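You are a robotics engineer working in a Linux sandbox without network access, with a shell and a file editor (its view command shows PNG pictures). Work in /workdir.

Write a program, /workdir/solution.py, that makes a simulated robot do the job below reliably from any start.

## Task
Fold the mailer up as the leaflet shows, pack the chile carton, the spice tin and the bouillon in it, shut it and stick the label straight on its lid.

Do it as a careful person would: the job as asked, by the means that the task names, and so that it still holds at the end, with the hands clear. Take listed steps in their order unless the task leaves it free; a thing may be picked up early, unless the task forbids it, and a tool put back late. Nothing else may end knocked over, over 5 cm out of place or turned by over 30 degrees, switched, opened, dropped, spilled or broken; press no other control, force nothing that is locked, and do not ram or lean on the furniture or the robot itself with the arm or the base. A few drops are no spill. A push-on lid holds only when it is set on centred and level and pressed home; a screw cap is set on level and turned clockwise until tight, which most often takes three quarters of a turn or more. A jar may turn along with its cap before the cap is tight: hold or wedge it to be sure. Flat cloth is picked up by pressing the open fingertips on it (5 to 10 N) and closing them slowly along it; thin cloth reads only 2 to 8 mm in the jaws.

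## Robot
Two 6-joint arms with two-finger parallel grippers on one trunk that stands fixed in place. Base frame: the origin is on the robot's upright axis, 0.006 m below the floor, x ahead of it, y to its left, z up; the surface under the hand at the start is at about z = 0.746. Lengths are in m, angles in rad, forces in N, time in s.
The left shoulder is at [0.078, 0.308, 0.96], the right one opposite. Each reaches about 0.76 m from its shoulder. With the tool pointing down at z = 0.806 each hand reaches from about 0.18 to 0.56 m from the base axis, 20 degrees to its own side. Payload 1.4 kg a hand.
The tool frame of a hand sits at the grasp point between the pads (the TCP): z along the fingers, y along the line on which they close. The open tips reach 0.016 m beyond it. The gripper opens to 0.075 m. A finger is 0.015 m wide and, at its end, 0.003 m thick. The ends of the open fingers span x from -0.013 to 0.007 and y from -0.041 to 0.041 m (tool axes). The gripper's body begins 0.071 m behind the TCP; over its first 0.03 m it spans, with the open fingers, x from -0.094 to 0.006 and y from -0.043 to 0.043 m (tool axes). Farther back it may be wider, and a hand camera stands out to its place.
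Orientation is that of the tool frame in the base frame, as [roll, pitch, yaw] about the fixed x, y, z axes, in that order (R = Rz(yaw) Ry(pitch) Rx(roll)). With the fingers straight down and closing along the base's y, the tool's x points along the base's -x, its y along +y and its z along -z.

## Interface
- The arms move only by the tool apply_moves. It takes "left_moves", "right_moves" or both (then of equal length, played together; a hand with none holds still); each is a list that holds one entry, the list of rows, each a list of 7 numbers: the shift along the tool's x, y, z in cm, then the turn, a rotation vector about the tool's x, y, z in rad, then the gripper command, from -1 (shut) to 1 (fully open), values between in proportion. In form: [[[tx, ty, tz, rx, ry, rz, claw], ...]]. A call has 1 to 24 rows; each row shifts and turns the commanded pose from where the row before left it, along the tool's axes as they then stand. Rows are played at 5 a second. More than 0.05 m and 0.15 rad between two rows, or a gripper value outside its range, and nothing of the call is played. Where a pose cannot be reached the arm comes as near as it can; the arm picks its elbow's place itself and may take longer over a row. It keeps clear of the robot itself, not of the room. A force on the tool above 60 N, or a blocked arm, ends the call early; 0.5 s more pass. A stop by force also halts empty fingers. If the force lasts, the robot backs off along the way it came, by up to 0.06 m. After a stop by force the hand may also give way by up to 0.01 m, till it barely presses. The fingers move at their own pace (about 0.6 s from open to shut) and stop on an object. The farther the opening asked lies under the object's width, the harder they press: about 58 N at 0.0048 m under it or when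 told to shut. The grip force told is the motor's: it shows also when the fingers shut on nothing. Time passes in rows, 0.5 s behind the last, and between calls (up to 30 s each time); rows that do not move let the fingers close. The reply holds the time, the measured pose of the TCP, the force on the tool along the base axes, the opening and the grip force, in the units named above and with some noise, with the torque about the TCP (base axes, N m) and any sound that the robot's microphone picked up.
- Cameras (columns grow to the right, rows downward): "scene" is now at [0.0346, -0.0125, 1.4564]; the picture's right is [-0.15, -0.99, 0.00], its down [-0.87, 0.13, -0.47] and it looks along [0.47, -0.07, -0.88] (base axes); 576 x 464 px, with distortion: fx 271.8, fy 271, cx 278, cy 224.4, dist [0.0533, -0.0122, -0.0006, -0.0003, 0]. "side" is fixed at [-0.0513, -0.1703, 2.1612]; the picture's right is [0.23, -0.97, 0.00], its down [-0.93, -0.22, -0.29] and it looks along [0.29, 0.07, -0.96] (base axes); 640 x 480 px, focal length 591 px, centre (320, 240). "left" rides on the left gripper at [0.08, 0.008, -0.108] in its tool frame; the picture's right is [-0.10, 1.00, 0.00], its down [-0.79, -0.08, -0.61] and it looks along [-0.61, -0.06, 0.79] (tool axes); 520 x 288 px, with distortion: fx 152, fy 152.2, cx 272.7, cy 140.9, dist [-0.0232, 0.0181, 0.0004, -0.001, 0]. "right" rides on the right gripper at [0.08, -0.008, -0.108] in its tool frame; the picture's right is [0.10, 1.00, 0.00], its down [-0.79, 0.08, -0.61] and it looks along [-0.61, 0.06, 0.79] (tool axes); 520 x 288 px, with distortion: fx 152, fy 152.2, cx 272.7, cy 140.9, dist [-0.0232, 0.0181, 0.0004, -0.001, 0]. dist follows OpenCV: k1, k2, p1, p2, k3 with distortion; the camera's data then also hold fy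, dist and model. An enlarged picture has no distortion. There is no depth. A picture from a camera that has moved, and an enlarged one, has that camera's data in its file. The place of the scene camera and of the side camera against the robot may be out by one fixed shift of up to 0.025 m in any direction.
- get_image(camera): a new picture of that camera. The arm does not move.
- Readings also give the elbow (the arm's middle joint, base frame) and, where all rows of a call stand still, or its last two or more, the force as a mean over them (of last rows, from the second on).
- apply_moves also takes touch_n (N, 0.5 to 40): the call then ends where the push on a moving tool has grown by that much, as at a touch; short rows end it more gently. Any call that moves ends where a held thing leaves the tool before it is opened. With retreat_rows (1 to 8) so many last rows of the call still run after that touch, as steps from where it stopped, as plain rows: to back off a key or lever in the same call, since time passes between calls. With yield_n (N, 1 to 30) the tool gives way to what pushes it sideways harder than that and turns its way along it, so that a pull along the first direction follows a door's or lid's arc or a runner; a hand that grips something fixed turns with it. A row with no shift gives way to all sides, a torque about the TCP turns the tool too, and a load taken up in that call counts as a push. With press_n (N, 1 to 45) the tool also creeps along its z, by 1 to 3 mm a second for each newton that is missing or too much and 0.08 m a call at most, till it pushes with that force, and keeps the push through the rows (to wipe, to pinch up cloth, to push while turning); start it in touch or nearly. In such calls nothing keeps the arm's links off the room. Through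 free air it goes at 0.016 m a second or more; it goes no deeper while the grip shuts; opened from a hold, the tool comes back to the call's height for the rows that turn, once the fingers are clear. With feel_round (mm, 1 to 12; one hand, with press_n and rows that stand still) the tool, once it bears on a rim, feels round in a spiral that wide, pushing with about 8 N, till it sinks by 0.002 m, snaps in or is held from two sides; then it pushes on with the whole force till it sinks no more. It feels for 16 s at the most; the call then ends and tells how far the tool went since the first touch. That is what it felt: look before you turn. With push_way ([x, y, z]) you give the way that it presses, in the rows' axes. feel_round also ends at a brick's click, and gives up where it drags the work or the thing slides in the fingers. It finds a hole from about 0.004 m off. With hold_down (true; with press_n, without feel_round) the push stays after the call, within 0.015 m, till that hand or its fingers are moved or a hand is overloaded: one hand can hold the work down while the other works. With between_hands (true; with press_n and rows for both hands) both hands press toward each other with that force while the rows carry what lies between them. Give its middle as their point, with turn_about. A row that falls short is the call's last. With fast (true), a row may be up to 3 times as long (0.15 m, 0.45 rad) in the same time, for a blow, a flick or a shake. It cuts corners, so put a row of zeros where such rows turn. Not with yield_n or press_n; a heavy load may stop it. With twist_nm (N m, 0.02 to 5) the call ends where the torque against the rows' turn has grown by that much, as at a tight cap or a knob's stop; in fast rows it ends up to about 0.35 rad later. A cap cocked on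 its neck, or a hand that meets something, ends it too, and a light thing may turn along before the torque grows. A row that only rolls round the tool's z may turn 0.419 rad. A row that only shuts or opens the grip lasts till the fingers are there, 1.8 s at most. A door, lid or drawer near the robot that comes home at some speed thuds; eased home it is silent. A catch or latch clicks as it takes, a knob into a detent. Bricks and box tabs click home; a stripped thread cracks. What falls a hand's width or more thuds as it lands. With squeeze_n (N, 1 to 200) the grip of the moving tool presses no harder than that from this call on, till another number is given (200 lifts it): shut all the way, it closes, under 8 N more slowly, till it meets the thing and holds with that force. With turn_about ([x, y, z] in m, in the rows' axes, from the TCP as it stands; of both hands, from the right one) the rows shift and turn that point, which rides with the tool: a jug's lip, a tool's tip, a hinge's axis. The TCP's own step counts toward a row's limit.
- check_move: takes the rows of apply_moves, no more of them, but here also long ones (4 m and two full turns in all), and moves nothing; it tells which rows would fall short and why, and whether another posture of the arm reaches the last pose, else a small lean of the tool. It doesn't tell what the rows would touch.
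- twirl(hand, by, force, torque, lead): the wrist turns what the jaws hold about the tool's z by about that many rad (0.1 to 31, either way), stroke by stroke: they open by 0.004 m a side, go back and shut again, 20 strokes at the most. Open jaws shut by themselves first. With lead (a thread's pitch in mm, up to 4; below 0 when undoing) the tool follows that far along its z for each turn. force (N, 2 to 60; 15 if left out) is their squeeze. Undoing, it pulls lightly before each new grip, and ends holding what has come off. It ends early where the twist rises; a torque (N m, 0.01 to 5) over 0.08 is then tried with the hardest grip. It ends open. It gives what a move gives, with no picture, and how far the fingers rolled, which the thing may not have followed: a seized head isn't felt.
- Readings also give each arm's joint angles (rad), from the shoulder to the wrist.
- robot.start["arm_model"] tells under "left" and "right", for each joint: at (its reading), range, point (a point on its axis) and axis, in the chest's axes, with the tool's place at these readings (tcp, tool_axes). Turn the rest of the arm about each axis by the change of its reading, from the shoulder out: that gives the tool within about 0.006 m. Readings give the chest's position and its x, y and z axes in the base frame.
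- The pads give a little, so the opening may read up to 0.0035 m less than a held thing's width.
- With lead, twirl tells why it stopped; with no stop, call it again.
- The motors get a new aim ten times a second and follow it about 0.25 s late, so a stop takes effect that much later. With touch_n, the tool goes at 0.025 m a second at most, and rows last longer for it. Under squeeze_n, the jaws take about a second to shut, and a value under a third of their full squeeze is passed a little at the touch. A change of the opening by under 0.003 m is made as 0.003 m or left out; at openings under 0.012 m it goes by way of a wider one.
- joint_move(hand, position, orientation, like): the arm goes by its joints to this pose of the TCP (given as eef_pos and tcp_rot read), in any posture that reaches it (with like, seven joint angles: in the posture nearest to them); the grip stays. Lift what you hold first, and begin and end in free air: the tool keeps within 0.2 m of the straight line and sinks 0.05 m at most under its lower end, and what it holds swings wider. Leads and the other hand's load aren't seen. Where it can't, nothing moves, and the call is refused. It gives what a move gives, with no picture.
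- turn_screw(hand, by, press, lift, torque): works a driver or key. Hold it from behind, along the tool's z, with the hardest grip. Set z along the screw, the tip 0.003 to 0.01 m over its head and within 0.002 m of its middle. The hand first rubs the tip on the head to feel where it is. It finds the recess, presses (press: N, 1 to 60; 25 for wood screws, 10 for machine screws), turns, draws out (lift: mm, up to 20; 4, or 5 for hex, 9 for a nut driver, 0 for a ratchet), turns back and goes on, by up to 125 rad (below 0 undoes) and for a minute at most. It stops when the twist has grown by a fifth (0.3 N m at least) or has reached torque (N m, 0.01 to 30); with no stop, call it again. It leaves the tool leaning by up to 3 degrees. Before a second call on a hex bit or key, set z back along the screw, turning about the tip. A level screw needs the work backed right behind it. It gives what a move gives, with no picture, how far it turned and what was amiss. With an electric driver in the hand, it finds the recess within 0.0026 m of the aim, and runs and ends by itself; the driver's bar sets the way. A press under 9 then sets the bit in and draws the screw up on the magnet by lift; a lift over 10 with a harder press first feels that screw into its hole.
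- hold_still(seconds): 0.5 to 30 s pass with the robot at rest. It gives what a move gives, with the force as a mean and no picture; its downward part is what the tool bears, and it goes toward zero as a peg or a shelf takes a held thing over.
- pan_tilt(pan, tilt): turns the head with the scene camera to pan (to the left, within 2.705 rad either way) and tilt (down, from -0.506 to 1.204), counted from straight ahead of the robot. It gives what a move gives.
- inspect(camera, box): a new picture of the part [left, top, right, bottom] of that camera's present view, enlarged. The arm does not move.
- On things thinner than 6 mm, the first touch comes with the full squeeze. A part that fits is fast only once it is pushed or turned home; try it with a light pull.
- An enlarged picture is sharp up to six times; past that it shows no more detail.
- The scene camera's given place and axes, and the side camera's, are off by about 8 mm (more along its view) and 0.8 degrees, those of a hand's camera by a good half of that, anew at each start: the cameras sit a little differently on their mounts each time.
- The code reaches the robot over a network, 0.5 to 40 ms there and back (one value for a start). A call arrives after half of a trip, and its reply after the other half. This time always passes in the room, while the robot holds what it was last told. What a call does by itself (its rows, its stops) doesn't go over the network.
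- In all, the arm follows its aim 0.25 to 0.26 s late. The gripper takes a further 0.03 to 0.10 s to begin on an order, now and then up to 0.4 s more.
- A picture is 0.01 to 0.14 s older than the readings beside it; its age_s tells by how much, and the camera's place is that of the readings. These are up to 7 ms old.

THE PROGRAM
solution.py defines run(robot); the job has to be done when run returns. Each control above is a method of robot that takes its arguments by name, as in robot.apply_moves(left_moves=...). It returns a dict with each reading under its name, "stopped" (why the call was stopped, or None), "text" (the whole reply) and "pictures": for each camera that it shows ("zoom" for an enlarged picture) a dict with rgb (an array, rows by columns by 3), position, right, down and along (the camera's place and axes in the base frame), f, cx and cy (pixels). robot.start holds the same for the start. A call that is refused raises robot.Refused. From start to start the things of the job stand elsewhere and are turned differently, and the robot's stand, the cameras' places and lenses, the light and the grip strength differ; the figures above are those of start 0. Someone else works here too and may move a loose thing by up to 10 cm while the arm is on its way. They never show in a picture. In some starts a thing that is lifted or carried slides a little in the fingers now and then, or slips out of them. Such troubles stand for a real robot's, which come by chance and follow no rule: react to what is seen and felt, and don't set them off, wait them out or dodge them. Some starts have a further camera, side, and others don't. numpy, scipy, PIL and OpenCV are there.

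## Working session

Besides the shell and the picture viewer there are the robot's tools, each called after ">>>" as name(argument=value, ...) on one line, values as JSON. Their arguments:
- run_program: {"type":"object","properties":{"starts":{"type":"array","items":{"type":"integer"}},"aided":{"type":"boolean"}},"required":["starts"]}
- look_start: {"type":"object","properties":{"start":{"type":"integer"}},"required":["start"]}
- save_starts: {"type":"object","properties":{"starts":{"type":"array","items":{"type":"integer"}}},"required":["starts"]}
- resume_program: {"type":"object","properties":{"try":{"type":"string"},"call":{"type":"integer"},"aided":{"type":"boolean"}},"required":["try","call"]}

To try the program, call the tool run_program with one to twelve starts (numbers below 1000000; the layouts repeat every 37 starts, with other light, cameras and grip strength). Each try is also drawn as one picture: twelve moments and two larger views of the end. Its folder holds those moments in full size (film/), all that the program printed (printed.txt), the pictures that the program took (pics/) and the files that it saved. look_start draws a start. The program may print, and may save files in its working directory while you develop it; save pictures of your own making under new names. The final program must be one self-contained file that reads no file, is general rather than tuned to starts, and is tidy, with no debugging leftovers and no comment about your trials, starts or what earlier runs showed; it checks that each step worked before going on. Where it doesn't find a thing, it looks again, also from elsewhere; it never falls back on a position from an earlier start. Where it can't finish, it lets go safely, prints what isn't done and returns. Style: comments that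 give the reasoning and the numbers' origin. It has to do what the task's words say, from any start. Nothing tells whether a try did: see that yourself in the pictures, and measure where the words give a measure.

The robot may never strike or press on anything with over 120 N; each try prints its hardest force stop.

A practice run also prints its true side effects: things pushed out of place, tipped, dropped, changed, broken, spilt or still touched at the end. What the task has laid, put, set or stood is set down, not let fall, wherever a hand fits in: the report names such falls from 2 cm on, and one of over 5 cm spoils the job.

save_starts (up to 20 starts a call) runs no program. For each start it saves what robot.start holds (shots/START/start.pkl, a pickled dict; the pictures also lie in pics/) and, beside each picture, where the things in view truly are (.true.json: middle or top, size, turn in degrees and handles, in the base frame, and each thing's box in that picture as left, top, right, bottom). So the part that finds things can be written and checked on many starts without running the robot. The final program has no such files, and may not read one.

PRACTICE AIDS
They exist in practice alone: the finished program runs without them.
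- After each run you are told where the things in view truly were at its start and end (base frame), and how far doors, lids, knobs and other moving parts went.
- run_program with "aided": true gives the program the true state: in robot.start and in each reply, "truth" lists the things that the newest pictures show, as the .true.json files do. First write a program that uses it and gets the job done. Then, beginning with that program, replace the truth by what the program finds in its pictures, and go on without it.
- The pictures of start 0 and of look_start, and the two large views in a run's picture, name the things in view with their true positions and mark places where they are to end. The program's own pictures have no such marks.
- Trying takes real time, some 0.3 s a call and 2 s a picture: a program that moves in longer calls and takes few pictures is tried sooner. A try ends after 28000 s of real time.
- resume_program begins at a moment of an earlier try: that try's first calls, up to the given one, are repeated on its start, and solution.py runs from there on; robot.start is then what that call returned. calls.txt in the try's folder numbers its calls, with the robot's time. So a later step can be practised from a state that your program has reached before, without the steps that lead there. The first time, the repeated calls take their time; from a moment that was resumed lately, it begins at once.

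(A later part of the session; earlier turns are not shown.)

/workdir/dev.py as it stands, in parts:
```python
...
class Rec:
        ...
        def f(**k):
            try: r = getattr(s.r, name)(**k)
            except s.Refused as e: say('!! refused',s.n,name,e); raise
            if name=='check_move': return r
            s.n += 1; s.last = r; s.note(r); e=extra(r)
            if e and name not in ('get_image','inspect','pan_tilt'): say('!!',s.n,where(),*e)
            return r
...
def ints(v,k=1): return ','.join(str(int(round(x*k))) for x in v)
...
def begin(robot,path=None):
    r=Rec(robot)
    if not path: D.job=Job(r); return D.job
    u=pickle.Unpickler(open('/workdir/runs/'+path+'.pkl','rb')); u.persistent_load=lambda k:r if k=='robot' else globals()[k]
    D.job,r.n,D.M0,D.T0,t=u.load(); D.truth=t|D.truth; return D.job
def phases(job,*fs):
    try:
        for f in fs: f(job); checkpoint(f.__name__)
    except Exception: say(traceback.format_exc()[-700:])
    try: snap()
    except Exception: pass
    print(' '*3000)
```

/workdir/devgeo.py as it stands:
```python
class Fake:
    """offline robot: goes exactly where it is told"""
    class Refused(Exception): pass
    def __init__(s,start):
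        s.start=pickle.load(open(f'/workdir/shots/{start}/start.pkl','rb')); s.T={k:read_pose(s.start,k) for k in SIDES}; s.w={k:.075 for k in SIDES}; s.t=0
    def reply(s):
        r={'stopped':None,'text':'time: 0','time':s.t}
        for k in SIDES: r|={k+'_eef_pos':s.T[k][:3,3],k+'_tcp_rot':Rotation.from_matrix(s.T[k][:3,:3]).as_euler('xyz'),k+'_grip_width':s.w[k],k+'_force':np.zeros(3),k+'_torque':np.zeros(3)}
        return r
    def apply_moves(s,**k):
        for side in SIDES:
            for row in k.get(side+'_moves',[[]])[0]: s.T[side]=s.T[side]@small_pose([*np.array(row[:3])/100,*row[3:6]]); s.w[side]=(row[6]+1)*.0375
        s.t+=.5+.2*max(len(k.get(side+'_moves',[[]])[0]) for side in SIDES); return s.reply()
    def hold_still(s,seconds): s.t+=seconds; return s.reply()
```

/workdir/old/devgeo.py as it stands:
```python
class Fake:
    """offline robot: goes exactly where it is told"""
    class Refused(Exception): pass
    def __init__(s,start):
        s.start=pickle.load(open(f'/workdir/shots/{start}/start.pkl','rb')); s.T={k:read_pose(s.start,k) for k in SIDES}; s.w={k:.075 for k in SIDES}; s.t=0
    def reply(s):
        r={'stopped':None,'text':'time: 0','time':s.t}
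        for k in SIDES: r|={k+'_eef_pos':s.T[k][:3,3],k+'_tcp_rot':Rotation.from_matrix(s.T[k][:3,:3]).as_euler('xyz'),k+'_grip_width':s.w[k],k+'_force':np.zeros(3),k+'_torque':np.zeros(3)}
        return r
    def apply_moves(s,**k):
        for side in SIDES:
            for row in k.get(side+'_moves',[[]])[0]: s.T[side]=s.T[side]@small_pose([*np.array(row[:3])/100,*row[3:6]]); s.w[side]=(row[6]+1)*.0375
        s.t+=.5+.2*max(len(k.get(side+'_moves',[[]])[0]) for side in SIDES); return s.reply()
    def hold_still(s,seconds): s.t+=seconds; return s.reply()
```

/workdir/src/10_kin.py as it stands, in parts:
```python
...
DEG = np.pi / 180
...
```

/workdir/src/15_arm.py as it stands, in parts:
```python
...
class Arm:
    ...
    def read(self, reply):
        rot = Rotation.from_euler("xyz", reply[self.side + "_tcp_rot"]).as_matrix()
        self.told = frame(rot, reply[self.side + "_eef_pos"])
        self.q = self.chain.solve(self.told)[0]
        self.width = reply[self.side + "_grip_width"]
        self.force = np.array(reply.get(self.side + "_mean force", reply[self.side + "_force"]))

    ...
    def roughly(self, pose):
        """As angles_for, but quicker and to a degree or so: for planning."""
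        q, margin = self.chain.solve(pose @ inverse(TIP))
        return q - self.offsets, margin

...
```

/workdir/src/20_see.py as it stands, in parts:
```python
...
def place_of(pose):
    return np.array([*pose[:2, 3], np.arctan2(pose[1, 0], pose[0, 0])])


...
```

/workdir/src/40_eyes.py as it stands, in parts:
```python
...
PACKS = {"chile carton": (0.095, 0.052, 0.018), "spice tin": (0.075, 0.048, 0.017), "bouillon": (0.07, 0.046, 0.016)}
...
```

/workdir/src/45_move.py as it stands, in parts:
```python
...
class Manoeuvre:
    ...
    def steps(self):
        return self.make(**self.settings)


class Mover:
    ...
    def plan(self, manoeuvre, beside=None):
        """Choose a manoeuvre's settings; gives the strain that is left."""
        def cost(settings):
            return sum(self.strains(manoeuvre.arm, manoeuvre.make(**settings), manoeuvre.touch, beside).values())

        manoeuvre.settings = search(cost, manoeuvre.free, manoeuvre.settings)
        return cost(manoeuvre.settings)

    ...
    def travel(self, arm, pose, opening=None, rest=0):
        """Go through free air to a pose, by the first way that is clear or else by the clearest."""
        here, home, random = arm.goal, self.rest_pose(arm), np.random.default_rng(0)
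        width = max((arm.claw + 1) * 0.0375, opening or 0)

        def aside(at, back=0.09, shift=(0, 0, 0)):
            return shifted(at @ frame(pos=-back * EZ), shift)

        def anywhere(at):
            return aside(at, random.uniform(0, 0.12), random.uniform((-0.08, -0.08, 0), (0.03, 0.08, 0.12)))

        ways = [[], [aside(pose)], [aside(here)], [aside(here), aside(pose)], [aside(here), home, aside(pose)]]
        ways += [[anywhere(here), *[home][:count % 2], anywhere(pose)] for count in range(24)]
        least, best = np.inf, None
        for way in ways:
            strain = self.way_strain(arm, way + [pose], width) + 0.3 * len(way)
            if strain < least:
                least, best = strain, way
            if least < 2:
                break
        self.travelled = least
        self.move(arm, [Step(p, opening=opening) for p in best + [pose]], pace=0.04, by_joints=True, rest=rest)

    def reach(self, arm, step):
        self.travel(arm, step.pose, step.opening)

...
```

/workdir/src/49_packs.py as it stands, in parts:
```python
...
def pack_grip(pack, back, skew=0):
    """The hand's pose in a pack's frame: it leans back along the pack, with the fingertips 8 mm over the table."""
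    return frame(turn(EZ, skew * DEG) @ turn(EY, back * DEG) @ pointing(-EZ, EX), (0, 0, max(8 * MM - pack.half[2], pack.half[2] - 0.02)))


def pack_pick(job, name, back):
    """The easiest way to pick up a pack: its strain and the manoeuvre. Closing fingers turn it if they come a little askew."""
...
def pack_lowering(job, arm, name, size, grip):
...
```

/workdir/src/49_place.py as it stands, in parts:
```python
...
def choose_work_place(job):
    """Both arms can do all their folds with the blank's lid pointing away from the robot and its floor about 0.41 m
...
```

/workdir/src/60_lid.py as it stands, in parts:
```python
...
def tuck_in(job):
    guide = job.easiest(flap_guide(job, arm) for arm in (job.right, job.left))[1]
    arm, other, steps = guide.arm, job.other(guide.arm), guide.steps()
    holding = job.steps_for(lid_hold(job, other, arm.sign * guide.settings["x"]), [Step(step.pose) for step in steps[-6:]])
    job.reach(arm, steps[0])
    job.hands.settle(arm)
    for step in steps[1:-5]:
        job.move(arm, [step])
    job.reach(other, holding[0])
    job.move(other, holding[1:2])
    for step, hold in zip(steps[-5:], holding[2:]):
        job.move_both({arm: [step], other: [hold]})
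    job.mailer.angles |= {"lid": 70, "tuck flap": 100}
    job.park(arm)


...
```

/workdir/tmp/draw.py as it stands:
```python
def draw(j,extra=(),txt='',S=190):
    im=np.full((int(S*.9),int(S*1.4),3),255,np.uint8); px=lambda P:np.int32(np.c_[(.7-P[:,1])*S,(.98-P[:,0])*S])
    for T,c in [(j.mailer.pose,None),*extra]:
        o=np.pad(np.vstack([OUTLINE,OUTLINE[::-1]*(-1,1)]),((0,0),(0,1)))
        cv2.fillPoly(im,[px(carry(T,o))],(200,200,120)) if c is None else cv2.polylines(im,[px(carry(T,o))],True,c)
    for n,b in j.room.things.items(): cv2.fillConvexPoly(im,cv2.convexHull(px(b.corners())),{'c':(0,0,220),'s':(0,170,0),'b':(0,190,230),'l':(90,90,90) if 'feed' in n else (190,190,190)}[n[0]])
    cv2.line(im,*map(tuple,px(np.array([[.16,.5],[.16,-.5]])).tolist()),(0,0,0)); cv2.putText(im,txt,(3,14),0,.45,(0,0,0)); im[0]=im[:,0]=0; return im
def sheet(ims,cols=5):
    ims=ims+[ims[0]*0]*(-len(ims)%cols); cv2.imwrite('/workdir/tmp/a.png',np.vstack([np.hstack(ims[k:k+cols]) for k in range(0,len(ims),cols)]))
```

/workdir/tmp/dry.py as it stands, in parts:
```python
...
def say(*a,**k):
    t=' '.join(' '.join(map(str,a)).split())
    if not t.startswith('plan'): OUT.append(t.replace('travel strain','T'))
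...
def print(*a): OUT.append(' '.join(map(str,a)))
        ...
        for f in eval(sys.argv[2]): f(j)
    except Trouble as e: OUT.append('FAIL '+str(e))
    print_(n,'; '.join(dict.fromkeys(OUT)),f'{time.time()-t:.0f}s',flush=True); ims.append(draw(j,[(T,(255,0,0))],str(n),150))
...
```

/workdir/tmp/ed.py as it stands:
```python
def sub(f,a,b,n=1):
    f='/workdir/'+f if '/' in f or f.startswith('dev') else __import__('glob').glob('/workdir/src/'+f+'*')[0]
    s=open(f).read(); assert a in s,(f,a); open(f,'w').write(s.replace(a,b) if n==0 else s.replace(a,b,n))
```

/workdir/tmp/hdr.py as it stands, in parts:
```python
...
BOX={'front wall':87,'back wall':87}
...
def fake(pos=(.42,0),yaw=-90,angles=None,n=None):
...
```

```bash
cd /workdir && cat tmp/ed.py && python3 - <<'E'
s=open('tmp/dry.py').read()
s=s.replace("OUT.append('FAIL '+str(e))","OUT.append('FAIL '+str(e)+' @'+'/'.join(f.name for f in traceback.extract_tb(e.__traceback__) if f.name[0] not in '_<')[-70:])")
open('tmp/dry.py','w').write(s)
E
cat > tmp/q.py <<'E'
exec(open('/workdir/tmp/hdr.py').read())
j=fake((.41,.04),-88,BOX,n=31)
for name in PACKS:
    c,p=pack_pick(j,name,(29,26,46)); print(name,ints(place_of(j.room.things[name].pose)*(1000,1000,1/DEG)),p.arm.side,round(c),p.settings)
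    pack=j.room.things.pop(name)
    m=pack_lowering(j,p.arm,name,2*pack.half,pack_grip(pack,p.settings['back'])); print(j.plan(m),[round(p.arm.roughly(s.pose)[1],2) for s in m.steps()], p.arm.roughly(m.steps()[3].pose)[0])
print(j.left.chain.limits.T)
E
python3 tmp/q.py 2>&1 | grep -v ^plan | cut -c1-200
```

```text
def sub(f,a,b,n=1):
    f='/workdir/'+f if '/' in f or f.startswith('dev') else __import__('glob').glob('/workdir/src/'+f+'*')[0]
    s=open(f).read(); assert a in s,(f,a); open(f,'w').write(s.replace(a,b) if n==0 else s.replace(a,b,n))
chile carton 421,431,-58 left 0 {'back': np.float64(26.0), 'skew': np.float64(0.0)}
0 [np.float64(0.73), np.float64(0.97), np.float64(1.05), np.float64(1.05), np.float64(1.05), np.float64(0.97), np.float64(0.7)] [0.6875 0.716  1.7625 0.4702 2.0614 0.6107]
spice tin 374,313,-20 left 0 {'back': np.float64(29.0), 'skew': np.float64(0.0)}
0 [np.float64(1.04), np.float64(1.19), np.float64(1.19), np.float64(1.2), np.float64(1.2), np.float64(1.2), np.float64(1.02)] [0.7141 0.6838 1.858  0.2142 1.9072 0.6827]
bouillon 228,-370,-90 right 0 {'back': np.float64(29.0), 'skew': np.float64(0.0)}
0 [np.float64(0.61), np.float64(0.86), np.float64(0.94), np.float64(0.95), np.float64(0.95), np.float64(0.86), np.float64(0.58)] [0.8294 0.8649 1.4948 0.585  2.1116 0.667 ]
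[[-2.5831 -1.5359  0.0349 -1.5359  0.0349 -2.0595]
 [ 3.0194  2.0595  3.0543  1.5359  3.1067  2.0595]]
```

```bash
cd /workdir && python3 - <<'E'
exec(open('tmp/ed.py').read())
sub('60',"""    job.reach(other, holding[0])
""","""    job.mailer.angles |= steps[-6].folds
    job.reach(other, holding[0])
""")
s=open('tmp/dry.py').read()
s=s.replace("ims=[]\n","def boxed(j):\n    j.work_place=j.mailer.pose=choose_work_place(j); j.mailer.angles|=BOX; say('at',ints(place_of(j.mailer.pose)*(100,100,1/DEG)))\ndef packed(j):\n    boxed(j); [j.room.things.pop(k) for k in PACKS]\ndef shut(j):\n    packed(j); j.mailer.angles|={'lid':91,'tuck flap':90,'left lid wing':90,'right lid wing':90}\nims=[]\n")
open('tmp/dry.py','w').write(s)
E
time W=420 ./dry "[31,27]" "[packed,lid_flaps,shutting,labelling]"
```

```text
27 at 40,6,-88; L r 0,20,40 23s
31 at 41,4,-88; L r 0,48,39 25s
real	0m25.897s
user	0m48.495s
sys	0m0.156s
```

```bash
cd /workdir && time W=420 ./dry "[31,27]" "[making_room,front_wall,back_wall,ears,sides,packing]"
```

```text
27 aside c 41,39; slide -162,86 > 40,6,-88; T press_tabs_home r 14 47s
31 aside s 36,35; slide -235,-12 > 41,4,-88; T press_tabs_home r 13 45s
real	0m48.032s
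user	1m32.038s
sys	0m0.108s
```

```bash
cd /workdir && time W=420 ./dry "[31,27]" "[boxed,packing,lid_flaps,shutting,labelling]"
```

```text
27 at 40,6,-88; L r 0,20,40 28s
31 at 41,4,-88; L r 0,48,39 32s
real	0m32.782s
user	1m0.983s
sys	0m0.112s
```

```bash
cd /workdir && python3 - <<'E'
exec(open('tmp/ed.py').read())
sub('45',"""        for way in ways:
            strain""","""        for way in (way for way in ways if all(arm.roughly(via)[1] > 0 for via in way)):
            strain""")
E
cat > exp/full.py <<'E'
def run(robot):
    phases(begin(robot), survey, calibrate, making_room, front_wall, back_wall, ears, sides, packing, lid_flaps, shutting, labelling)
E
./mk exp/full.py
```

```text
(no output)
```

>>> run_program(starts=[0,3,27,31], aided=true)

```text
start 0: the program ran to its end; ended at 729 s after 339 calls; force stops 0; side effects: none; picture: runs/054_start0/film.png
truly, at the start (base frame, m): mailer middle [0.345, -0.064, 0.748], turned -79.0 degrees; chile carton middle [0.682, 0.144, 0.755], turned -46.0 degrees; mailer inside top [0.349, -0.063, 0.749], turned -79.0 degrees; spice tin middle [0.432, 0.316, 0.755], turned 124.0 degrees; bouillon middle [0.214, -0.443, 0.754], turned -178.0 degrees; label middle [0.462, -0.351, 0.821], turned -117.0 degrees; mailer right outer wall middle [0.371, -0.197, 0.748], turned to 0.0 degrees (shut 90.0, open 0.0); mailer right wall top middle [0.378, -0.231, 0.748], turned to 0.0 degrees (shut 90.0, open 0.0); mailer right front ear middle [0.275, -0.21, 0.748], turned to -0.0 degrees (shut 90.0, open 0.0); mailer right inner wall middle [0.385, -0.265, 0.748], turned to 0.0 degrees (shut 90.0, open 0.0); mailer right back ear middle [0.465, -0.173, 0.748], turned to 0.0 degrees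 (shut 90.0, open 0.0); mailer front wall middle [0.249, -0.083, 0.748], turned to 0.0 degrees (shut 90.0, open 0.0); label feeder middle [0.491, -0.367, 0.784], turned -117.0 degrees; mailer back wall middle [0.441, -0.045, 0.748], turned to -0.0 degrees (shut 90.0, open 0.0); mailer right lid wing middle [0.56, -0.14, 0.748], turned to 0.0 degrees (shut 90.0, open 0.0); mailer lid middle [0.536, -0.027, 0.748], turned to -0.0 degrees (shut 90.0, open 0.0)
truly, at the end (base frame, m): mailer middle [0.404, 0.047, 0.748], turned -92.0 degrees; chile carton middle [0.604, 0.391, 0.755], turned 9.0 degrees; mailer inside top [0.408, 0.047, 0.749], turned -92.0 degrees; spice tin middle [0.343, 0.371, 0.755], turned 20.0 degrees; bouillon middle [0.214, -0.443, 0.754], turned -178.0 degrees; label middle [0.462, -0.351, 0.821], turned -117.0 degrees; mailer left inner wall middle [0.41, 0.251, 0.748], turned to 0.0 degrees (shut 90.0, open 0.0); label feeder middle [0.491, -0.367, 0.784], turned -117.0 degrees; mailer left wall top middle [0.409, 0.216, 0.748], turned to -0.1 degrees (shut 90.0, open 0.0); mailer left lid wing middle [0.476, 0.159, 0.877], turned to 18.5 degrees (shut 90.0, open 0.0); mailer left front ear middle [0.368, 0.144, 0.78], turned to 96.1 degrees (shut 90.0, open 0.0); mailer left outer wall middle [0.408, 0.182, 0.748], turned to 0.1 degrees (shut 90.0, open 0.0); mailer right inner wall middle [0.398, -0.157, 0.749], turned to 0.7 degrees (shut 90.0, open 0.0); mailer left back ear middle [0.446, 0.146, 0.78], turned to 88.4 degrees (shut 90.0, open 0.0); mailer right wall top middle [0.399, -0.123, 0.748], turned to 1.2 degrees (shut 90.0, open 0.0); mailer right lid wing middle [0.476, -0.071, 0.877], turned to 1.2 degrees (shut 90.0, open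 0.0)
truly, parts that move: mailer right outer wall turns from 90 (shut) to 0 (open) degrees: 0 at the start, 0 to 2.7 on the way, 0 at the end; mailer right wall top turns from 90 (shut) to 0 (open) degrees: 0 at the start, 0 to 1.7 on the way, 1.2 at the end; mailer right front ear turns from 90 (shut) to 0 (open) degrees: -0 at the start, -20.5 to 160.2 on the way, 92.1 at the end; mailer right inner wall turns from 90 (shut) to 0 (open) degrees: 0 at the start, 0 to 0.8 on the way, 0.7 at the end; mailer right back ear turns from 90 (shut) to 0 (open) degrees: 0 at the start, -17.3 to 142.3 on the way, 86.9 at the end; mailer front wall turns from 90 (shut) to 0 (open) degrees: 0 at the start, 0 to 143.7 on the way, 86.2 at the end; mailer back wall turns from 90 (shut) to 0 (open) degrees: -0 at the start, -0 to 103.2 on the way, 85.1 at the end; mailer right lid wing turns from 90 (shut) to 0 (open) degrees: 0 at the start, 0 to 1.3 on the way, 1.2 at the end

start 3: the program ran to its end; ended at 122 s after 89 calls; force stops 0; side effects: none; picture: runs/054_start3/film.png
truly, at the start (base frame, m): mailer middle [0.264, -0.157, 0.743], turned -106.0 degrees; chile carton middle [0.394, 0.353, 0.751], turned 133.0 degrees; mailer inside top [0.268, -0.158, 0.745], turned -106.0 degrees; spice tin middle [0.463, 0.015, 0.75], turned 75.0 degrees; bouillon middle [0.232, -0.517, 0.75], turned -138.0 degrees; label middle [0.369, -0.452, 0.817], turned -81.0 degrees; mailer right outer wall middle [0.226, -0.286, 0.743], turned to 0.0 degrees (shut 90.0, open 0.0); mailer right back ear middle [0.321, -0.308, 0.743], turned to 0.0 degrees (shut 90.0, open 0.0); mailer right wall top middle [0.217, -0.32, 0.743], turned to 0.0 degrees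 (shut 90.0, open 0.0); mailer right inner wall middle [0.207, -0.352, 0.743], turned to 0.0 degrees (shut 90.0, open 0.0); mailer right front ear middle [0.135, -0.254, 0.743], turned to -0.0 degrees (shut 90.0, open 0.0); mailer back wall middle [0.359, -0.184, 0.743], turned to -0.0 degrees (shut 90.0, open 0.0); label feeder middle [0.402, -0.447, 0.779], turned -81.0 degrees; mailer right lid wing middle [0.42, -0.323, 0.743], turned to 0.0 degrees (shut 90.0, open 0.0); mailer front wall middle [0.171, -0.129, 0.743], turned to 0.0 degrees (shut 90.0, open 0.0); mailer lid middle [0.451, -0.212, 0.743], turned to -0.0 degrees (shut 90.0, open 0.0)
truly, at the end (base frame, m): mailer middle [0.264, -0.157, 0.743], turned -106.0 degrees; chile carton middle [0.394, 0.353, 0.751], turned 133.0 degrees; mailer inside top [0.268, -0.158, 0.745], turned -106.0 degrees; spice tin middle [0.463, 0.015, 0.75], turned 75.0 degrees; bouillon middle [0.232, -0.517, 0.75], turned -138.0 degrees; label middle [0.369, -0.452, 0.817], turned -81.0 degrees; mailer right back ear middle [0.321, -0.308, 0.743], turned to 0.0 degrees (shut 90.0, open 0.0); label feeder middle [0.402, -0.447, 0.779], turned -81.0 degrees; mailer right wall top middle [0.217, -0.32, 0.743], turned to 0.0 degrees (shut 90.0, open 0.0); mailer right inner wall middle [0.207, -0.352, 0.743], turned to 0.0 degrees (shut 90.0, open 0.0); mailer right outer wall middle [0.226, -0.286, 0.743], turned to 0.0 degrees (shut 90.0, open 0.0); mailer right lid wing middle [0.42, -0.323, 0.743], turned to 0.0 degrees (shut 90.0, open 0.0); mailer back wall middle [0.359, -0.184, 0.743], turned to -0.0 degrees (shut 90.0, open 0.0); mailer right front ear middle [0.135, -0.254, 0.743], turned to -0.0 degrees (shut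 90.0, open 0.0); mailer lid middle [0.451, -0.212, 0.743], turned to -0.0 degrees (shut 90.0, open 0.0); mailer front wall middle [0.171, -0.129, 0.743], turned to 0.0 degrees (shut 90.0, open 0.0)
truly, parts that move: mailer right outer wall turns from 90 (shut) to 0 (open) degrees: 0 at the start, 0 to 0 on the way, 0 at the end; mailer right back ear turns from 90 (shut) to 0 (open) degrees: 0 at the start, 0 to 0 on the way, 0 at the end; mailer right wall top turns from 90 (shut) to 0 (open) degrees: 0 at the start, 0 to 0 on the way, 0 at the end; mailer right inner wall turns from 90 (shut) to 0 (open) degrees: 0 at the start, 0 to 0 on the way, 0 at the end; mailer right front ear turns from 90 (shut) to 0 (open) degrees: -0 at the start, -0 to -0 on the way, -0 at the end; mailer back wall turns from 90 (shut) to 0 (open) degrees: -0 at the start, -0 to -0 on the way, -0 at the end; mailer right lid wing turns from 90 (shut) to 0 (open) degrees: 0 at the start, 0 to 0 on the way, 0 at the end; mailer front wall turns from 90 (shut) to 0 (open) degrees: 0 at the start, 0 to 0 on the way, 0 at the end

start 27: the program ran to its end; ended at 735 s after 323 calls; force stops 0; side effects: kit box front is still touched; kit box right side is still touched; kit box right inner is still touched; kit box does not stay where it was left; picture: runs/054_start27/film.png
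truly, at the start (base frame, m): mailer middle [0.272, 0.034, 0.74], turned -79.0 degrees; chile carton middle [0.382, 0.287, 0.747], turned -136.0 degrees; mailer inside top [0.276, 0.035, 0.741], turned -79.0 degrees; spice tin middle [0.254, 0.35, 0.747], turned -120.0 degrees; bouillon middle [0.306, -0.375, 0.746], turned 141.0 degrees; label middle [0.497, -0.35, 0.813], turned -113.0 degrees; mailer left back ear middle [0.343, 0.18, 0.74], turned to 0.0 degrees (shut 90.0, open 0.0); mailer back wall middle [0.369, 0.053, 0.74], turned to -0.0 degrees (shut 90.0, open 0.0); mailer left outer wall middle [0.247, 0.167, 0.74], turned to 0.0 degrees (shut 90.0, open 0.0); mailer right wall top middle [0.304, -0.133, 0.74], turned to 0.0 degrees (shut 90.0, open 0.0); mailer right inner wall middle [0.31, -0.166, 0.74], turned to 0.0 degrees (shut 90.0, open 0.0); mailer right outer wall middle [0.297, -0.098, 0.74], turned to 0.0 degrees (shut 90.0, open 0.0); mailer left wall top middle [0.241, 0.201, 0.74], turned to 0.0 degrees (shut 90.0, open 0.0); mailer right front ear middle [0.201, -0.111, 0.74], turned to -0.0 degrees (shut 90.0, open 0.0); mailer left lid wing middle [0.443, 0.184, 0.74], turned to 0.0 degrees (shut 90.0, open 0.0); mailer left inner wall middle [0.234, 0.235, 0.74], turned to 0.0 degrees (shut 90.0, open 0.0)
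truly, at the end (base frame, m): mailer middle [0.244, -0.291, 0.9], turned -72.0 degrees; chile carton middle [0.526, 0.363, 0.747], turned -5.0 degrees; mailer inside top [0.247, -0.29, 0.897], turned -72.0 degrees; spice tin middle [0.254, 0.35, 0.747], turned -120.0 degrees; bouillon middle [0.306, -0.375, 0.746], turned 141.0 degrees; label middle [0.497, -0.35, 0.813], turned -113.0 degrees; mailer right front ear middle [0.286, -0.371, 0.969], turned to 89.4 degrees (shut 90.0, open 0.0); mailer right inner wall middle [0.307, -0.352, 0.931], turned to 114.7 degrees (shut 90.0, open 0.0); mailer right outer wall middle [0.302, -0.377, 0.93], turned to 89.1 degrees (shut 90.0, open 0.0); mailer right wall top middle [0.331, -0.364, 0.943], turned to 27.8 degrees (shut 90.0, open 0.0); mailer right back ear middle [0.321, -0.374, 0.893], turned to 89.4 degrees (shut 90.0, open 0.0); mailer front wall middle [0.241, -0.277, 0.977], turned to 80.9 degrees (shut 90.0, open 0.0); mailer back wall middle [0.3, -0.283, 0.847], turned to 80.9 degrees (shut 90.0, open 0.0); mailer right lid wing middle [0.424, -0.358, 0.888], turned to 1.2 degrees (shut 90.0, open 0.0); mailer lid middle [0.389, -0.251, 0.867], turned to -1.3 degrees (shut 90.0, open 0.0); mailer left front ear middle [0.227, -0.185, 0.933], turned to 93.6 degrees (shut 90.0, open 0.0)
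truly, parts that move: mailer left back ear turns from 90 (shut) to 0 (open) degrees: 0 at the start, -24.4 to 157.9 on the way, 90.5 at the end; mailer back wall turns from 90 (shut) to 0 (open) degrees: -0 at the start, -0 to 104.1 on the way, 80.9 at the end; mailer left outer wall turns from 90 (shut) to 0 (open) degrees: 0 at the start, -4.5 to 90.8 on the way, 47.6 at the end; mailer right wall top turns from 90 (shut) to 0 (open) degrees: 0 at the start, 0 to 34.7 on the way, 27.8 at the end; mailer right inner wall turns from 90 (shut) to 0 (open) degrees: 0 at the start, 0 to 118.6 on the way, 114.7 at the end; mailer right outer wall turns from 90 (shut) to 0 (open) degrees: 0 at the start, -0.1 to 91.4 on the way, 89.1 at the end; mailer left wall top turns from 90 (shut) to 0 (open) degrees: 0 at the start, -1.5 to 11.3 on the way, 1.3 at the end; mailer right front ear turns from 90 (shut) to 0 (open) degrees: -0 at the start, -18.8 to 161.6 on the way, 89.4 at the end

start 31: the program ran to its end; ended at 795 s after 348 calls; force stops 0; side effects: kit box right side is still touched; kit box right inner is still touched; kit box front is still touched; picture: runs/054_start31/film.png
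truly, at the start (base frame, m): mailer middle [0.431, -0.006, 0.738], turned -78.0 degrees; chile carton middle [0.421, 0.431, 0.745], turned -58.0 degrees; mailer inside top [0.435, -0.005, 0.739], turned -78.0 degrees; spice tin middle [0.374, 0.313, 0.745], turned -20.0 degrees; bouillon middle [0.228, -0.37, 0.744], turned -90.0 degrees; label middle [0.389, -0.405, 0.811], turned -94.0 degrees; mailer right front ear middle [0.362, -0.152, 0.738], turned to -0.0 degrees (shut 90.0, open 0.0); mailer right outer wall middle [0.458, -0.138, 0.738], turned to 0.0 degrees (shut 90.0, open 0.0); mailer right wall top middle [0.465, -0.172, 0.738], turned to 0.0 degrees (shut 90.0, open 0.0); mailer right inner wall middle [0.472, -0.206, 0.738], turned to 0.0 degrees (shut 90.0, open 0.0); mailer front wall middle [0.335, -0.025, 0.738], turned to 0.0 degrees (shut 90.0, open 0.0); mailer left front ear middle [0.31, 0.102, 0.738], turned to -0.0 degrees (shut 90.0, open 0.0); mailer left wall top middle [0.397, 0.161, 0.738], turned to 0.0 degrees (shut 90.0, open 0.0); mailer left inner wall middle [0.39, 0.194, 0.738], turned to 0.0 degrees (shut 90.0, open 0.0); mailer left outer wall middle [0.404, 0.126, 0.738], turned to 0.0 degrees (shut 90.0, open 0.0); mailer right back ear middle [0.552, -0.114, 0.738], turned to 0.0 degrees (shut 90.0, open 0.0)
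truly, at the end (base frame, m): mailer middle [0.281, -0.284, 0.916], turned -89.0 degrees; chile carton middle [0.421, 0.431, 0.745], turned -58.0 degrees; mailer inside top [0.285, -0.284, 0.914], turned -89.0 degrees; spice tin middle [0.374, 0.313, 0.745], turned -20.0 degrees; bouillon middle [0.228, -0.37, 0.744], turned -90.0 degrees; label middle [0.389, -0.405, 0.811], turned -94.0 degrees; mailer right front ear middle [0.279, -0.381, 0.971], turned to 89.4 degrees (shut 90.0, open 0.0); mailer right outer wall middle [0.306, -0.387, 0.943], turned to 88.4 degrees (shut 90.0, open 0.0); mailer right inner wall middle [0.312, -0.368, 0.949], turned to 114.2 degrees (shut 90.0, open 0.0); mailer right wall top middle [0.33, -0.384, 0.967], turned to 38.0 degrees (shut 90.0, open 0.0); mailer right back ear middle [0.333, -0.384, 0.916], turned to 89.4 degrees (shut 90.0, open 0.0); mailer front wall middle [0.256, -0.28, 0.987], turned to 86.0 degrees (shut 90.0, open 0.0); mailer back wall middle [0.352, -0.285, 0.888], turned to 85.3 degrees (shut 90.0, open 0.0); mailer right lid wing middle [0.429, -0.396, 0.956], turned to 0.9 degrees (shut 90.0, open 0.0); mailer lid middle [0.427, -0.28, 0.949], turned to -0.3 degrees (shut 90.0, open 0.0); mailer left front ear middle [0.277, -0.184, 0.961], turned to 93.9 degrees (shut 90.0, open 0.0)
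truly, parts that move: mailer right front ear turns from 90 (shut) to 0 (open) degrees: -0 at the start, -24.6 to 164.9 on the way, 89.4 at the end; mailer right outer wall turns from 90 (shut) to 0 (open) degrees: 0 at the start, 0 to 92 on the way, 88.4 at the end; mailer right wall top turns from 90 (shut) to 0 (open) degrees: 0 at the start, 0 to 60.1 on the way, 38 at the end; mailer right inner wall turns from 90 (shut) to 0 (open) degrees: 0 at the start, 0 to 124.6 on the way, 114.2 at the end; mailer front wall turns from 90 (shut) to 0 (open) degrees: 0 at the start, 0 to 145.2 on the way, 86 at the end; mailer left front ear turns from 90 (shut) to 0 (open) degrees: -0 at the start, -24.6 to 163.8 on the way, 93.9 at the end; mailer left wall top turns from 90 (shut) to 0 (open) degrees: 0 at the start, 0 to 14.4 on the way, 1.3 at the end; mailer left inner wall turns from 90 (shut) to 0 (open) degrees: 0 at the start, 0 to 12.2 on the way, 1.3 at the end
```

```bash
cd /workdir; W=150 ./last 31 | grep -v "^[0-9]* recheck\|travel |" | sed -n 8,400p | grep -n "" | awk -F: '{$1="";print}' | grep -v "prise_and_fold\|slide_blank\| hold \|withdraw" | head -90
```

```text
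 leaflet 0.40 709,-407,852
 == calibrate call 99 t131 cpu9
 108 insist l-230,-12,74 e1,2,-1 f0,0,-1 |
 110 insist r230,-12,74 e1,2,-2 f1,0,-1 |
 == making_room call 115 t152 cpu10
 133 insist l-15,13,33 e2,1,-1 f-1,1,-2 |
 == front_wall call 135 t214 cpu13
 138 start_back_wall r30,-70,40 e-1,-3,-3 f0,0,1 |
 139 start_back_wall r30,-70,40 e-1,0,-2 f0,-1,1 w2.6/29 | MAI412,-12,738/-90/0
 140 start_back_wall r42,-72,72 e3,-1,-3 f-1,2,-1 w2.6/29 | MAI409,-21,772/-90/10 F83 Ro2.7
 142 start_back_wall l-118,205,7 e4,-2,3 f0,-6,2 |
 143 start_back_wall r30,-74,85 e0,3,1 f0,0,-1 | MAI415,-22,745/-94/3 F86 B1.6 Lw3.0
 144 look 0.87 -4.7,6.2/-0.9 F86-2
 148 insist l-137,185,37 e2,-7,-19 f-1,5,-4 | B8 lid2.9 Lw12
 150 insist r0,0,33 e-2,6,3 f1,0,0 |
 152 look 0.97 Lw12-12
 155 start_back_wall r30,-70,40 e1,-3,-2 f0,0,1 |
 156 start_back_wall r30,-70,40 e0,-1,-2 f0,-1,2 w2.6/29 | MAI414,-22,738/-93/0
 157 start_back_wall r36,-73,72 e5,-2,-4 f1,-1,0 w2.6/29 | MAI409,-24,770/-91/10 F84 Ro2.8
 159 start_back_wall l-118,205,7 e7,1,5 f0,-4,2 | lid-0.0
 160 start_back_wall r30,-73,85 e0,2,1 f0,0,-1 | MAI410,-23,746/-94/3 F86 B1.5 Lw3.1 Ro1.6
 161 look 0.86 -4.6,5.6/-1.0 F86-2
 166 start_back_wall l-176,168,58 e0,1,-2 f0,0,-1 | B25 lid8 Lw11
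 167 insist l-176,168,88 e0,0,-5 f1,4,-3 |
 169 insist r0,0,33 e-3,5,4 f1,1,0 | lid0.3
 171 look 0.96 Lw11-5
 175 look 0.97 Lw11-5
 181 attempt l-167,85,127 e0,-1,-5 f0,2,-2 | lid10 Lbe-13 Rbe-13
 183 insist r138,-9,33 e-3,2,4 f1,0,-1 |
 == back_wall call 185 t354 cpu18
 193 attempt r118,-20,80 e1,0,1 f0,0,-1 | F81 Rfe95
 199 attempt r118,19,78 e0,1,0 f0,0,-1 | B77 Rbe14
 201 insist l0,0,33 e4,3,5 f0,0,-2 |
 211 attempt r118,24,86 e1,2,-3 f-1,0,-1 | Rbe88
 213 insist l0,0,33 e3,2,3 f1,1,0 |
 222 attempt l-118,-23,84 e1,0,0 f0,0,-2 | Lfe94
 228 attempt l-118,25,87 e3,0,-1 f1,0,-1 | Lbe91
 230 insist r0,0,33 e-2,3,4 f0,0,-2 |
 238 play l-67,-96,80 e1,3,1 f-1,0,-2 | MAI411,-23,738/-95/0
 243 play l-74,144,253 e3,-1,-2 f-1,-5,-1 | B89 tuck1.5
 245 insist r36,8,33 e-8,2,2 f0,0,-1 |
 253 play l-67,-93,82 e1,0,2 f0,0,-1 | F87
 255 insist r0,0,33 e-4,5,4 f1,-1,0 |
 == ears call 257 t582 cpu51
 270 insist r18,7,33 e-5,4,4 f0,0,-1 |
 272 look 0.96 B68+5 Li3+3 Lw32-16 Rw1-5
 276 look 0.96 B68+2 Lw32-11 Rw1-5
 285 look 0.95 B68+2 Lw32-6 Rw1-4
 287 roll_and_lock r89,-5,13 e-8,-5,43 f10,-8,28 w47.0/27 | Rfe100 Rbe92 Ro91 Rt6 Ri94
 288 roll_and_lock r100,-5,12 e-15,-4,47 f4,-4,14 w35.7/56 | Rfe95 Rt2.5 Ri101
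 289 roll_and_lock r100,-5,12 e-13,-3,49 f8,-7,17 w33.9/56 | MAI411,-22,738/-95/0 B71 Ri104
 290 roll_and_lock r100,-5,12 e-8,-4,51 f6,-6,18 w20.0/56 | Ri106
 291 roll_and_lock r100,-5,12 e-7,-3,53 f6,-7,19 w18.6/56 | MAI412,-22,738/-94/0 Rt7
 292 roll_and_lock r100,-5,12 e-4,-4,55 f8,-6,21 w9.3/56 | Rt1.3 Ri110
 293 roll_and_lock r100,-5,12 e-1,-7,49 f8,-9,48 w10.7/12 | B74 Rfe117 Rbe96 Rt25 Ri84
 294 roll_and_lock r100,-5,90 e3,0,-2 f1,0,-1 | Rfe95 Rbe88 Ro69 Rt16 Ri70
 296 insist l0,0,33 e3,1,0 f0,0,-2 |
 298 look 0.97 Li3+2
 302 look 0.97 Li3+2 Ro52-2
 travel strain attempt r 18
 305 roll_and_lock r89,-5,13 e-6,-3,24 f1,-5,17 w45.5/9 | Rbe89 Ro89 Ri108
 306 roll_and_lock r100,-5,12 e-10,-2,25 f1,-1,3 w30.7/44 | B78 Rt27 Ri114
 307 roll_and_lock r100,-5,12 e-5,-2,23 f5,-4,3 w20.0/51 | Rfe90 Rt42 Ri118
 308 roll_and_lock r100,-5,12 e-2,-2,24 f-1,0,3 w11.6/50 | B82 Rt48 Ri125
 309 roll_and_lock r100,-5,12 e2,-2,-9 f0,0,18 w10.7/10 | Rt57 Ri121
 310 roll_and_lock r100,-5,90 e0,0,0 f0,0,-1 | Ro52 Rt29 Ri73
 312 insist l0,0,33 e2,5,3 f0,1,-1 |
 314 look 0.97 Li3+2 Rfe90+5
 318 look 0.97 Li3+2
 321 roll_and_lock r89,-5,13 e0,-5,-2 f-1,0,2 | B85 Rbe90 Ro89 Ri120
 322 roll_and_lock r100,-5,12 e-2,-5,-2 f-8,5,-12 w9.9/43 | Rt56 Ri123
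 323 roll_and_lock r100,-5,12 e3,-7,-9 f1,-1,18 w9.3/8 | MAI412,-23,738/-94/0 Rt60 Ri119
 324 roll_and_lock r100,-5,90 e1,0,0 f0,0,-1 | MAI412,-22,738/-94/0 Ro52 Rt32 Ri74
 326 insist l0,0,33 e3,4,1 f0,0,-1 | MAI412,-23,738/-94/0
 328 look 0.98 Li3+2
 332 look 0.97 Li3+2
 !! 335 roll_and_lock stopped in row 2 (right hand)  the held thing left the tool; the commanded pose is now the measured one
 337 roll_and_lock r87,-10,12 e1,0,-1 f0,0,0 | Ro88 Ri116
 338 insist l-2,-3,34 e3,4,4 f0,0,-1 |
 340 insist r87,-10,42 e-2,3,1 f0,0,-2 w35.4/2 | MAI407,-19,766/-92/24
 travel strain insist r 36
 342 look 0.00 -267.0,151.1/3.6 F86-13 B85+6 lid-0+20 tuck2-4 Lbe91+6 Lo47-6 Li3+39 Rfe89+10 Rbe89+4 Ro88+15 Ri152-142
 344 look 0.64 -33.6,201.1/-67.8 F86-9 B85+5 lid-0-9 Lo47+4 Li3+16 Rfe89+4 Ro88-93 Ri152-51
 346 look 0.74 33.0,305.5/-119.9 F86-19 B85-3 tuck2+13 Lw32+9 Ro88-60 Ri152-123
 + " and the ".join(fold.crease for fold in folds), lambda  not left_to_do(), attempt, ~~~~~~^^^^^^^^^^^^^^^^^^^^^^^^^^^^^^^^^^^^^^^^^^^^^^^^^^^^^^^^^^
```

```bash
cd /workdir && cat > lg <<'E'
#!/bin/bash
# ./lg start from to : log lines of the newest run of that start between two call numbers
d=$(ls -d runs/*start$1 | tail -1); awk -v a=$2 -v b=${3:-9999} '{for(i=1;i<=2;i++) if($i ~ /^[0-9]+$/){n=$i;break}} n>=a && n<=b' $d/log.txt | cut -c1-${W:-150}
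E
chmod +x lg; ./lg 31 257 286; echo; ./lg 27 245 296 | grep -v " hold \|insist"; echo; tail -8 runs/054_start3/log.txt | cut -c1-700; cat runs/054_start*/printed.txt | grep -v "^ *$" | cut -c1-200
```

```text
259 hold r18,7,3 e3,-5,3 f4,-4,8 |
260 hold r18,7,3 e10,-9,-6 f5,-6,30 |
263 prise_and_fold l-218,-4,2 e2,0,1 f-6,-1,7 w34.5/2 |
264 prise_and_fold l-214,-4,25 e0,-1,-1 f-6,0,-1 w34.8/2 | Lo5 Lt5 Li5
265 prise_and_fold l-218,-4,1 e2,-1,1 f-6,-2,6 w34.5/2 | Lo0.0 Lt0.6 Li0.7
266 prise_and_fold l-188,-4,72 e-3,0,0 f-2,3,0 | Lo23 Lt11 Li10
268 prise_and_fold l-157,-4,151 e2,3,2 f0,0,-1 | B68 Lo90 Lt1.3 Li1.3 Lw32
269 attempt travel | lid0.5 Lo48
270 insist r18,7,33 e-5,4,4 f0,0,-1 |
272 look 0.96 B68+5 Li3+3 Lw32-16 Rw1-5
274 hold l0,0,3 e3,-1,2 f0,-1,1 |
275 hold l0,0,3 e-1,-7,-8 f0,0,21 |
276 look 0.96 B68+2 Lw32-11 Rw1-5
278 prise_and_fold r218,0,2 e1,-3,2 f7,-1,7 w34.5/3 |
279 prise_and_fold r217,-3,26 e-4,0,0 f5,0,-1 w34.2/2 | Ro6 Rt6 Ri5
280 prise_and_fold r218,0,2 e0,-4,2 f5,-1,6 w34.2/2 | Ro0.5 Rt1.2 Ri1.2
281 prise_and_fold r188,0,73 e2,-2,3 f3,3,-1 | Ro25 Rt11 Ri10
283 prise_and_fold r157,0,152 e1,3,2 f0,0,-1 | Ro48 Rt1.3 Ri1.4
285 look 0.95 B68+2 Lw32-6 Rw1-4

253 attempt travel | MAI411,51,740/-94/0
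254 prise_and_fold l-218,0,2 e3,0,4 f-5,0,3 w34.2/2 |
255 prise_and_fold l-213,-1,28 e26,-1,6 f0,0,-2 |
256 prise_and_fold l-218,0,3 e4,2,3 f-5,1,6 |
257 prise_and_fold l-188,-1,74 e6,1,10 f-1,3,0 |
259 prise_and_fold l-157,0,153 e1,3,4 f0,0,-1 |
269 prise_and_fold l-218,-1,2 e2,0,2 f-7,3,5 w34.2/3 |
270 prise_and_fold l-213,-1,26 e1,-1,3 f-6,0,-1 w34.2/3 | Lo4 Lt7 Li6
271 prise_and_fold l-218,-1,2 e1,0,2 f-4,2,5 w34.2/2 | Lo0.6 Lt1.2 Li1.2
272 prise_and_fold l-188,-1,73 e-1,1,3 f-3,2,0 | Lo24 Lt11 Li10
274 prise_and_fold l-157,-1,152 e4,2,5 f0,0,-1 | B71 Lo91 Lt1.3 Li1.3 Lw58
275 attempt travel | lid0.2 Lo48
278 look 0.97 B71+2 Lo48-3 Li3+3 Lw58-27
282 look 0.98 Lo48-2 Li3+4 Lw58-26 Rw1-5
284 prise_and_fold r218,0,2 e-2,1,2 f6,-2,5 w34.5/3 |
285 prise_and_fold r214,1,26 e0,0,0 f6,0,-1 w34.5/2 | Ro5 Rt6 Ri5
286 prise_and_fold r218,0,2 e1,-1,2 f6,-3,4 w34.2/2 | Ro0.6 Rt1.2 Ri1.2
287 prise_and_fold r188,0,73 e6,1,-2 f2,1,-1 | Ro21 Rt12 Ri11
289 prise_and_fold r157,0,152 e1,0,5 f0,0,-1 | Ro91 Rt1.3 Ri1.4
290 attempt travel | Ro48
291 look 0.98 Lo48-2 Li3+4 Lw58-24 Ri3+2 Rw1-5
293 roll_and_lock r89,-5,13 e-8,-3,41 f6,-5,23 w46.5/31 | Ro91 Rt8 Ri98
294 roll_and_lock r100,-5,12 e-13,-1,44 f3,-4,10 w36.9/54 | Rt5 Ri106
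295 roll_and_lock r100,-5,12 e-14,-2,44 f9,-5,9 w34.8/54 | B74 Rt9
296 roll_and_lock r100,-5,12 e-8,-2,45 f3,-4,11 w24.0/54 | Ri113

== survey call 7 t4 cpu2
8 look 0.92
8 seen 0.92 292,-183,-107
87 look 0.93
87 seen 0.93 292,-184,-107
calibrated on 28 shots
gauge 6,-10,-1 4
Traceback (most recent call last): File "solution.py", line 2393, in phases for f in fs: f(job); checkpoint(f.__name__) ~^^^^^ File "solution.py", line 1350, in calibrate raise Trouble("the head's camera does not show the flat mailer clearly") <run_path>.Trouble: the head's camera does not show the flat mailer clearly
While trying to move the chile carton out of the way: the chile carton has moved.
While trying to fold the right outer wall and the right inner wall: stopped in row 2 (right hand): the held thing left the tool; the commanded pose is now the measured one.
While trying to lift the back wall: that is out of reach.
While trying to fold the right outer wall and the right inner wall: stopped in row 2 (right hand): the held thing left the tool; the commanded pose is now the measured one.
```

```bash
cd /workdir && ls old | head; grep -n -i -B7 -A3 "click" runs/044_start31/printed.txt runs/044_start31/log.txt 2>/dev/null | cut -d: -f2- | cut -c1-190 | sed 's/runs.044_start31.[a-z.]*//' | head -40; grep -n -A32 "def roll_and_lock\|def lock" old/*.py old/*/*.py 2>/dev/null | cut -d- -f3- | cut -c1-170 | head -45
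```

```text
dev.py
devgeo.py
devjob.py
src
-2-204 roll l[-89  -9  13] e[ 2 -2  0] F[-1 -2  3] F87 Lfe92 Lo90 Lt98 Li54
-3-205 shut l[-100   -9   12] e[5 1 3] F[ 1  1 -9] w19.7/50 Lfe90 Lt83 Li85
-4-206 shut l[-100   -9   12] e[6 0 4] F[-7 -3 -6] w18.8/45 M[384, 23, 738]/-88/0 Lfe92 Lbe92 Lt77 Li92
-5-207 shut l[-100   -9   12] e[-2  1  6] F[10  3 -3] w11.0/56 M[387, 26, 739]/-86/1 Lfe90 Lbe90 Lt68 Li111
-6-208 down 200 l[-100   -9   12] e[-3 -6 -1] F[-1 -2 23] w8.7/43 M[387, 26, 738]/-86/0 Lt73 Li107
-7-209 down 30 l[-100   -9   12] e[-4 -6 -1] F[ 0 -2 24] w8.7/29 
-8-210 down 20 l[-100   -9   12] e[-4 -6 -1] F[ 0 -2 23] w9.0/24 Lt74 Li106
9:  !! 211 apply_moves heard: click, click
-10-211 down 12 l[-100   -9   12] e[-4 -5 -2] F[ 0 -1 22] w9.3/12 Lt80 Li101
-11-212 off l[-100   -9   90] e[-4  3  0] F[ 0  0 -1] Li99 Lw10
-12-218 hold l[  9 -18   3] e[ -8 -12 -12] F[-1  1 26] B87
-13-221 roll r[89 -6 13] e[-2 -2 -3] F[-1 -1  3] Ro88 Rt69 Ri86
-14-222 shut r[100  -6  12] e[-2 -2 -3] F[ -7   5 -10] w9.3/56 M[388, 26, 738]/-86/0 Ro90 Ri110
-15-223 down 200 r[100  -6  12] e[ 2 -4 -6] F[ 2 -3 22] w8.4/54 Rt73 Ri107
-16-224 down 30 r[100  -6  12] e[ 2 -4 -6] F[ 1 -3 23] w8.7/29 
-17-225 down 20 r[100  -6  12] e[ 2 -4 -6] F[ 2 -3 23] w8.7/24 Rt74 Ri106
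-18-226 down 12 r[100  -6  12] e[ 2 -4 -7] F[ 1 -2 22] w9.0/13 Rt79 Ri101
19:  !! 227 apply_moves heard: click, click
-20-227 off r[100  -6  90] e[ 0  4 -4] F[ 0  0 -1] Ri100
-21-CHECKPOINT sides 230
-22-                                                                                                                                                              
```

```bash
cd /workdir && grep "^==\|leaflet\|^plan\|strain" runs/054_start0/log.txt | cut -c1-140 | tr '\n' ';'; echo; ./lg 0 255 340 | grep -v " hold \|insist" | head -42; ./lg 31 143 148; grep -h leaflet runs/054_start*/log.txt | tr '\n' ';'; ls runs/054_start3/pics | tail -2; ls runs/054_start31/pics | sed -n 42,48p
```

```text
leaflet 0.41 749,-458,852;== survey call 7 t5 cpu2;leaflet 0.45 733,-424,859;== calibrate call 108 t132 cpu9;plan l pack_pick.<locals>.pick back=-30 skew=-11 | reach:54 (0s);plan r pack_pick.<locals>.pick back=-30 skew=18 | reach:1009 (0s);plan r pack_pick.<locals>.pick back=45 skew=18 | reach:1019 (0s);plan l pack_pick.<locals>.pick back=-30 skew=0 | reach:90 (0s);plan l pack_pick.<locals>.pick back=45 skew=18 | reach:58 (0s);plan r pack_pick.<locals>.pick back=-30 skew=18 | reach:1046 (0s);plan r pack_pick.<locals>.pick back=45 skew=18 | reach:1058 (0s);plan r shove.<locals>.push out=45 back=62 spin=-36 | table:22 reach:388 (1s);plan l pack_pick.<locals>.pick back=-30 skew=-15 | reach:25 (0s);plan r pack_pick.<locals>.pick back=-30 skew=18 | reach:1101 (0s);plan r pack_pick.<locals>.pick back=45 skew=18 | reach:1106 (0s);plan r pack_pick.<locals>.pick back=45 skew=-18 | reach:518 (0s);plan r pack_pick.<locals>.pick back=-30 skew=-18 | reach:488 (0s);== making_room call 173 t237 cpu17;== front_wall call 192 t296 cpu19;plan l back_wall_push ahead=35 last_ahead=0.42 down=0.59 | table:5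 chile carton:4 B:2 (4s);plan l back_wall_push ahead=35 last_ahead=1 down=0.59 | table:6 chile carton:4 B:2 (3s);== back_wall call 228 t408 cpu30;== ears call 278 t568 cpu53;
259 attempt l-118,26,89 e3,-1,0 f0,0,-1 | Lbe88
269 play l-67,-97,79 e0,-1,3 f-1,0,-2 | F86
274 play l-72,154,249 e4,-3,1 f0,-6,-2 | B85 tuck1.5
== ears call 278 t568 cpu53
284 prise_and_fold l-218,-1,2 e0,-1,2 f-7,1,6 w34.4/3 |
285 prise_and_fold l-215,-2,25 e2,-1,2 f-6,0,-2 w34.4/3 | Lo5 Lt6 Li6
286 prise_and_fold l-218,-1,1 e1,-1,2 f-5,0,3 w34.2/2 | Lo0.0 Lt0.0 Li-0.0
287 prise_and_fold l-188,-1,73 e6,0,6 f-1,3,0 |
289 prise_and_fold l-157,-1,151 e2,-1,4 f0,0,-1 |
299 prise_and_fold l-218,-1,2 e1,-1,2 f-6,2,6 w34.4/2 |
300 prise_and_fold l-215,-2,25 e1,-1,1 f-6,0,-1 w34.4/2 | Lo4 Lt6 Li6
301 prise_and_fold l-218,-1,1 e1,-1,2 f-5,0,3 w34.2/2 | Lo0.0 Lt-0.0 Li-0.0
302 prise_and_fold l-188,-1,73 e6,1,6 f-1,2,-1 |
304 prise_and_fold l-157,-1,151 e1,-1,3 f0,0,-1 | MAI404,46,748/-92/0
314 prise_and_fold l-218,-1,2 e0,-2,2 f-7,0,6 w34.4/2 |
315 prise_and_fold l-216,-3,25 e2,-1,1 f-6,0,-1 w34.4/3 | Lo4 Lt6 Li5
316 prise_and_fold l-218,-1,1 e1,1,2 f-5,-1,5 | Lo0.0 Lt-0.0 Li-0.0
317 prise_and_fold l-188,-1,73 e5,2,6 f-2,2,0 |
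319 prise_and_fold l-157,-1,151 e1,-1,3 f0,0,-1 |
329 prise_and_fold l-218,-1,2 e0,-1,2 f-6,1,6 w34.4/2 |
330 prise_and_fold l-216,-2,25 e2,-1,0 f-6,0,-1 w34.4/3 | Lo5 Lt5 Li5
331 prise_and_fold l-218,-1,1 e1,-1,2 f-6,1,5 w34.2/2 | MAI404,47,748/-92/0 Lo0.0 Lt-0.0 Li-0.0
332 prise_and_fold l-188,-1,72 e5,1,5 f-1,2,-1 |
334 prise_and_fold l-157,-1,151 e2,-1,3 f0,0,-1 |
8, in sides fold_in_turn(job, ON_FLOOR, side_lift(job, left)) ~~~~~~~~~~~~^^^^^^^^^^^^^^^^^^^^^^^^^^^^^^^^^^^^^ File "solution.py", line 1730, in fold
143 start_back_wall r30,-74,85 e0,3,1 f0,0,-1 | MAI415,-22,745/-94/3 F86 B1.6 Lw3.0
144 look 0.87 -4.7,6.2/-0.9 F86-2
146 hold r0,0,3 e2,-1,2 f2,0,4 | MAI415,-22,738/-94/0 B5 lid1.7 Lw7 Ro0.8
147 hold r0,0,3 e9,-4,-6 f5,-2,26 |
148 insist l-137,185,37 e2,-7,-19 f-1,5,-4 | B8 lid2.9 Lw12
leaflet 0.41 749,-458,852;leaflet 0.45 733,-424,859;leaflet 0.69 829,-336,852;leaflet 0.69 837,-290,850;leaflet 0.32 706,-573,852;leaflet 0.37 678,-443,852;leaflet 0.40 709,-407,852;106_zoom.json
106_zoom.png
036_left.png
039_left.json
039_left.png
041_left.json
041_left.png
044_left.json
044_left.png
```

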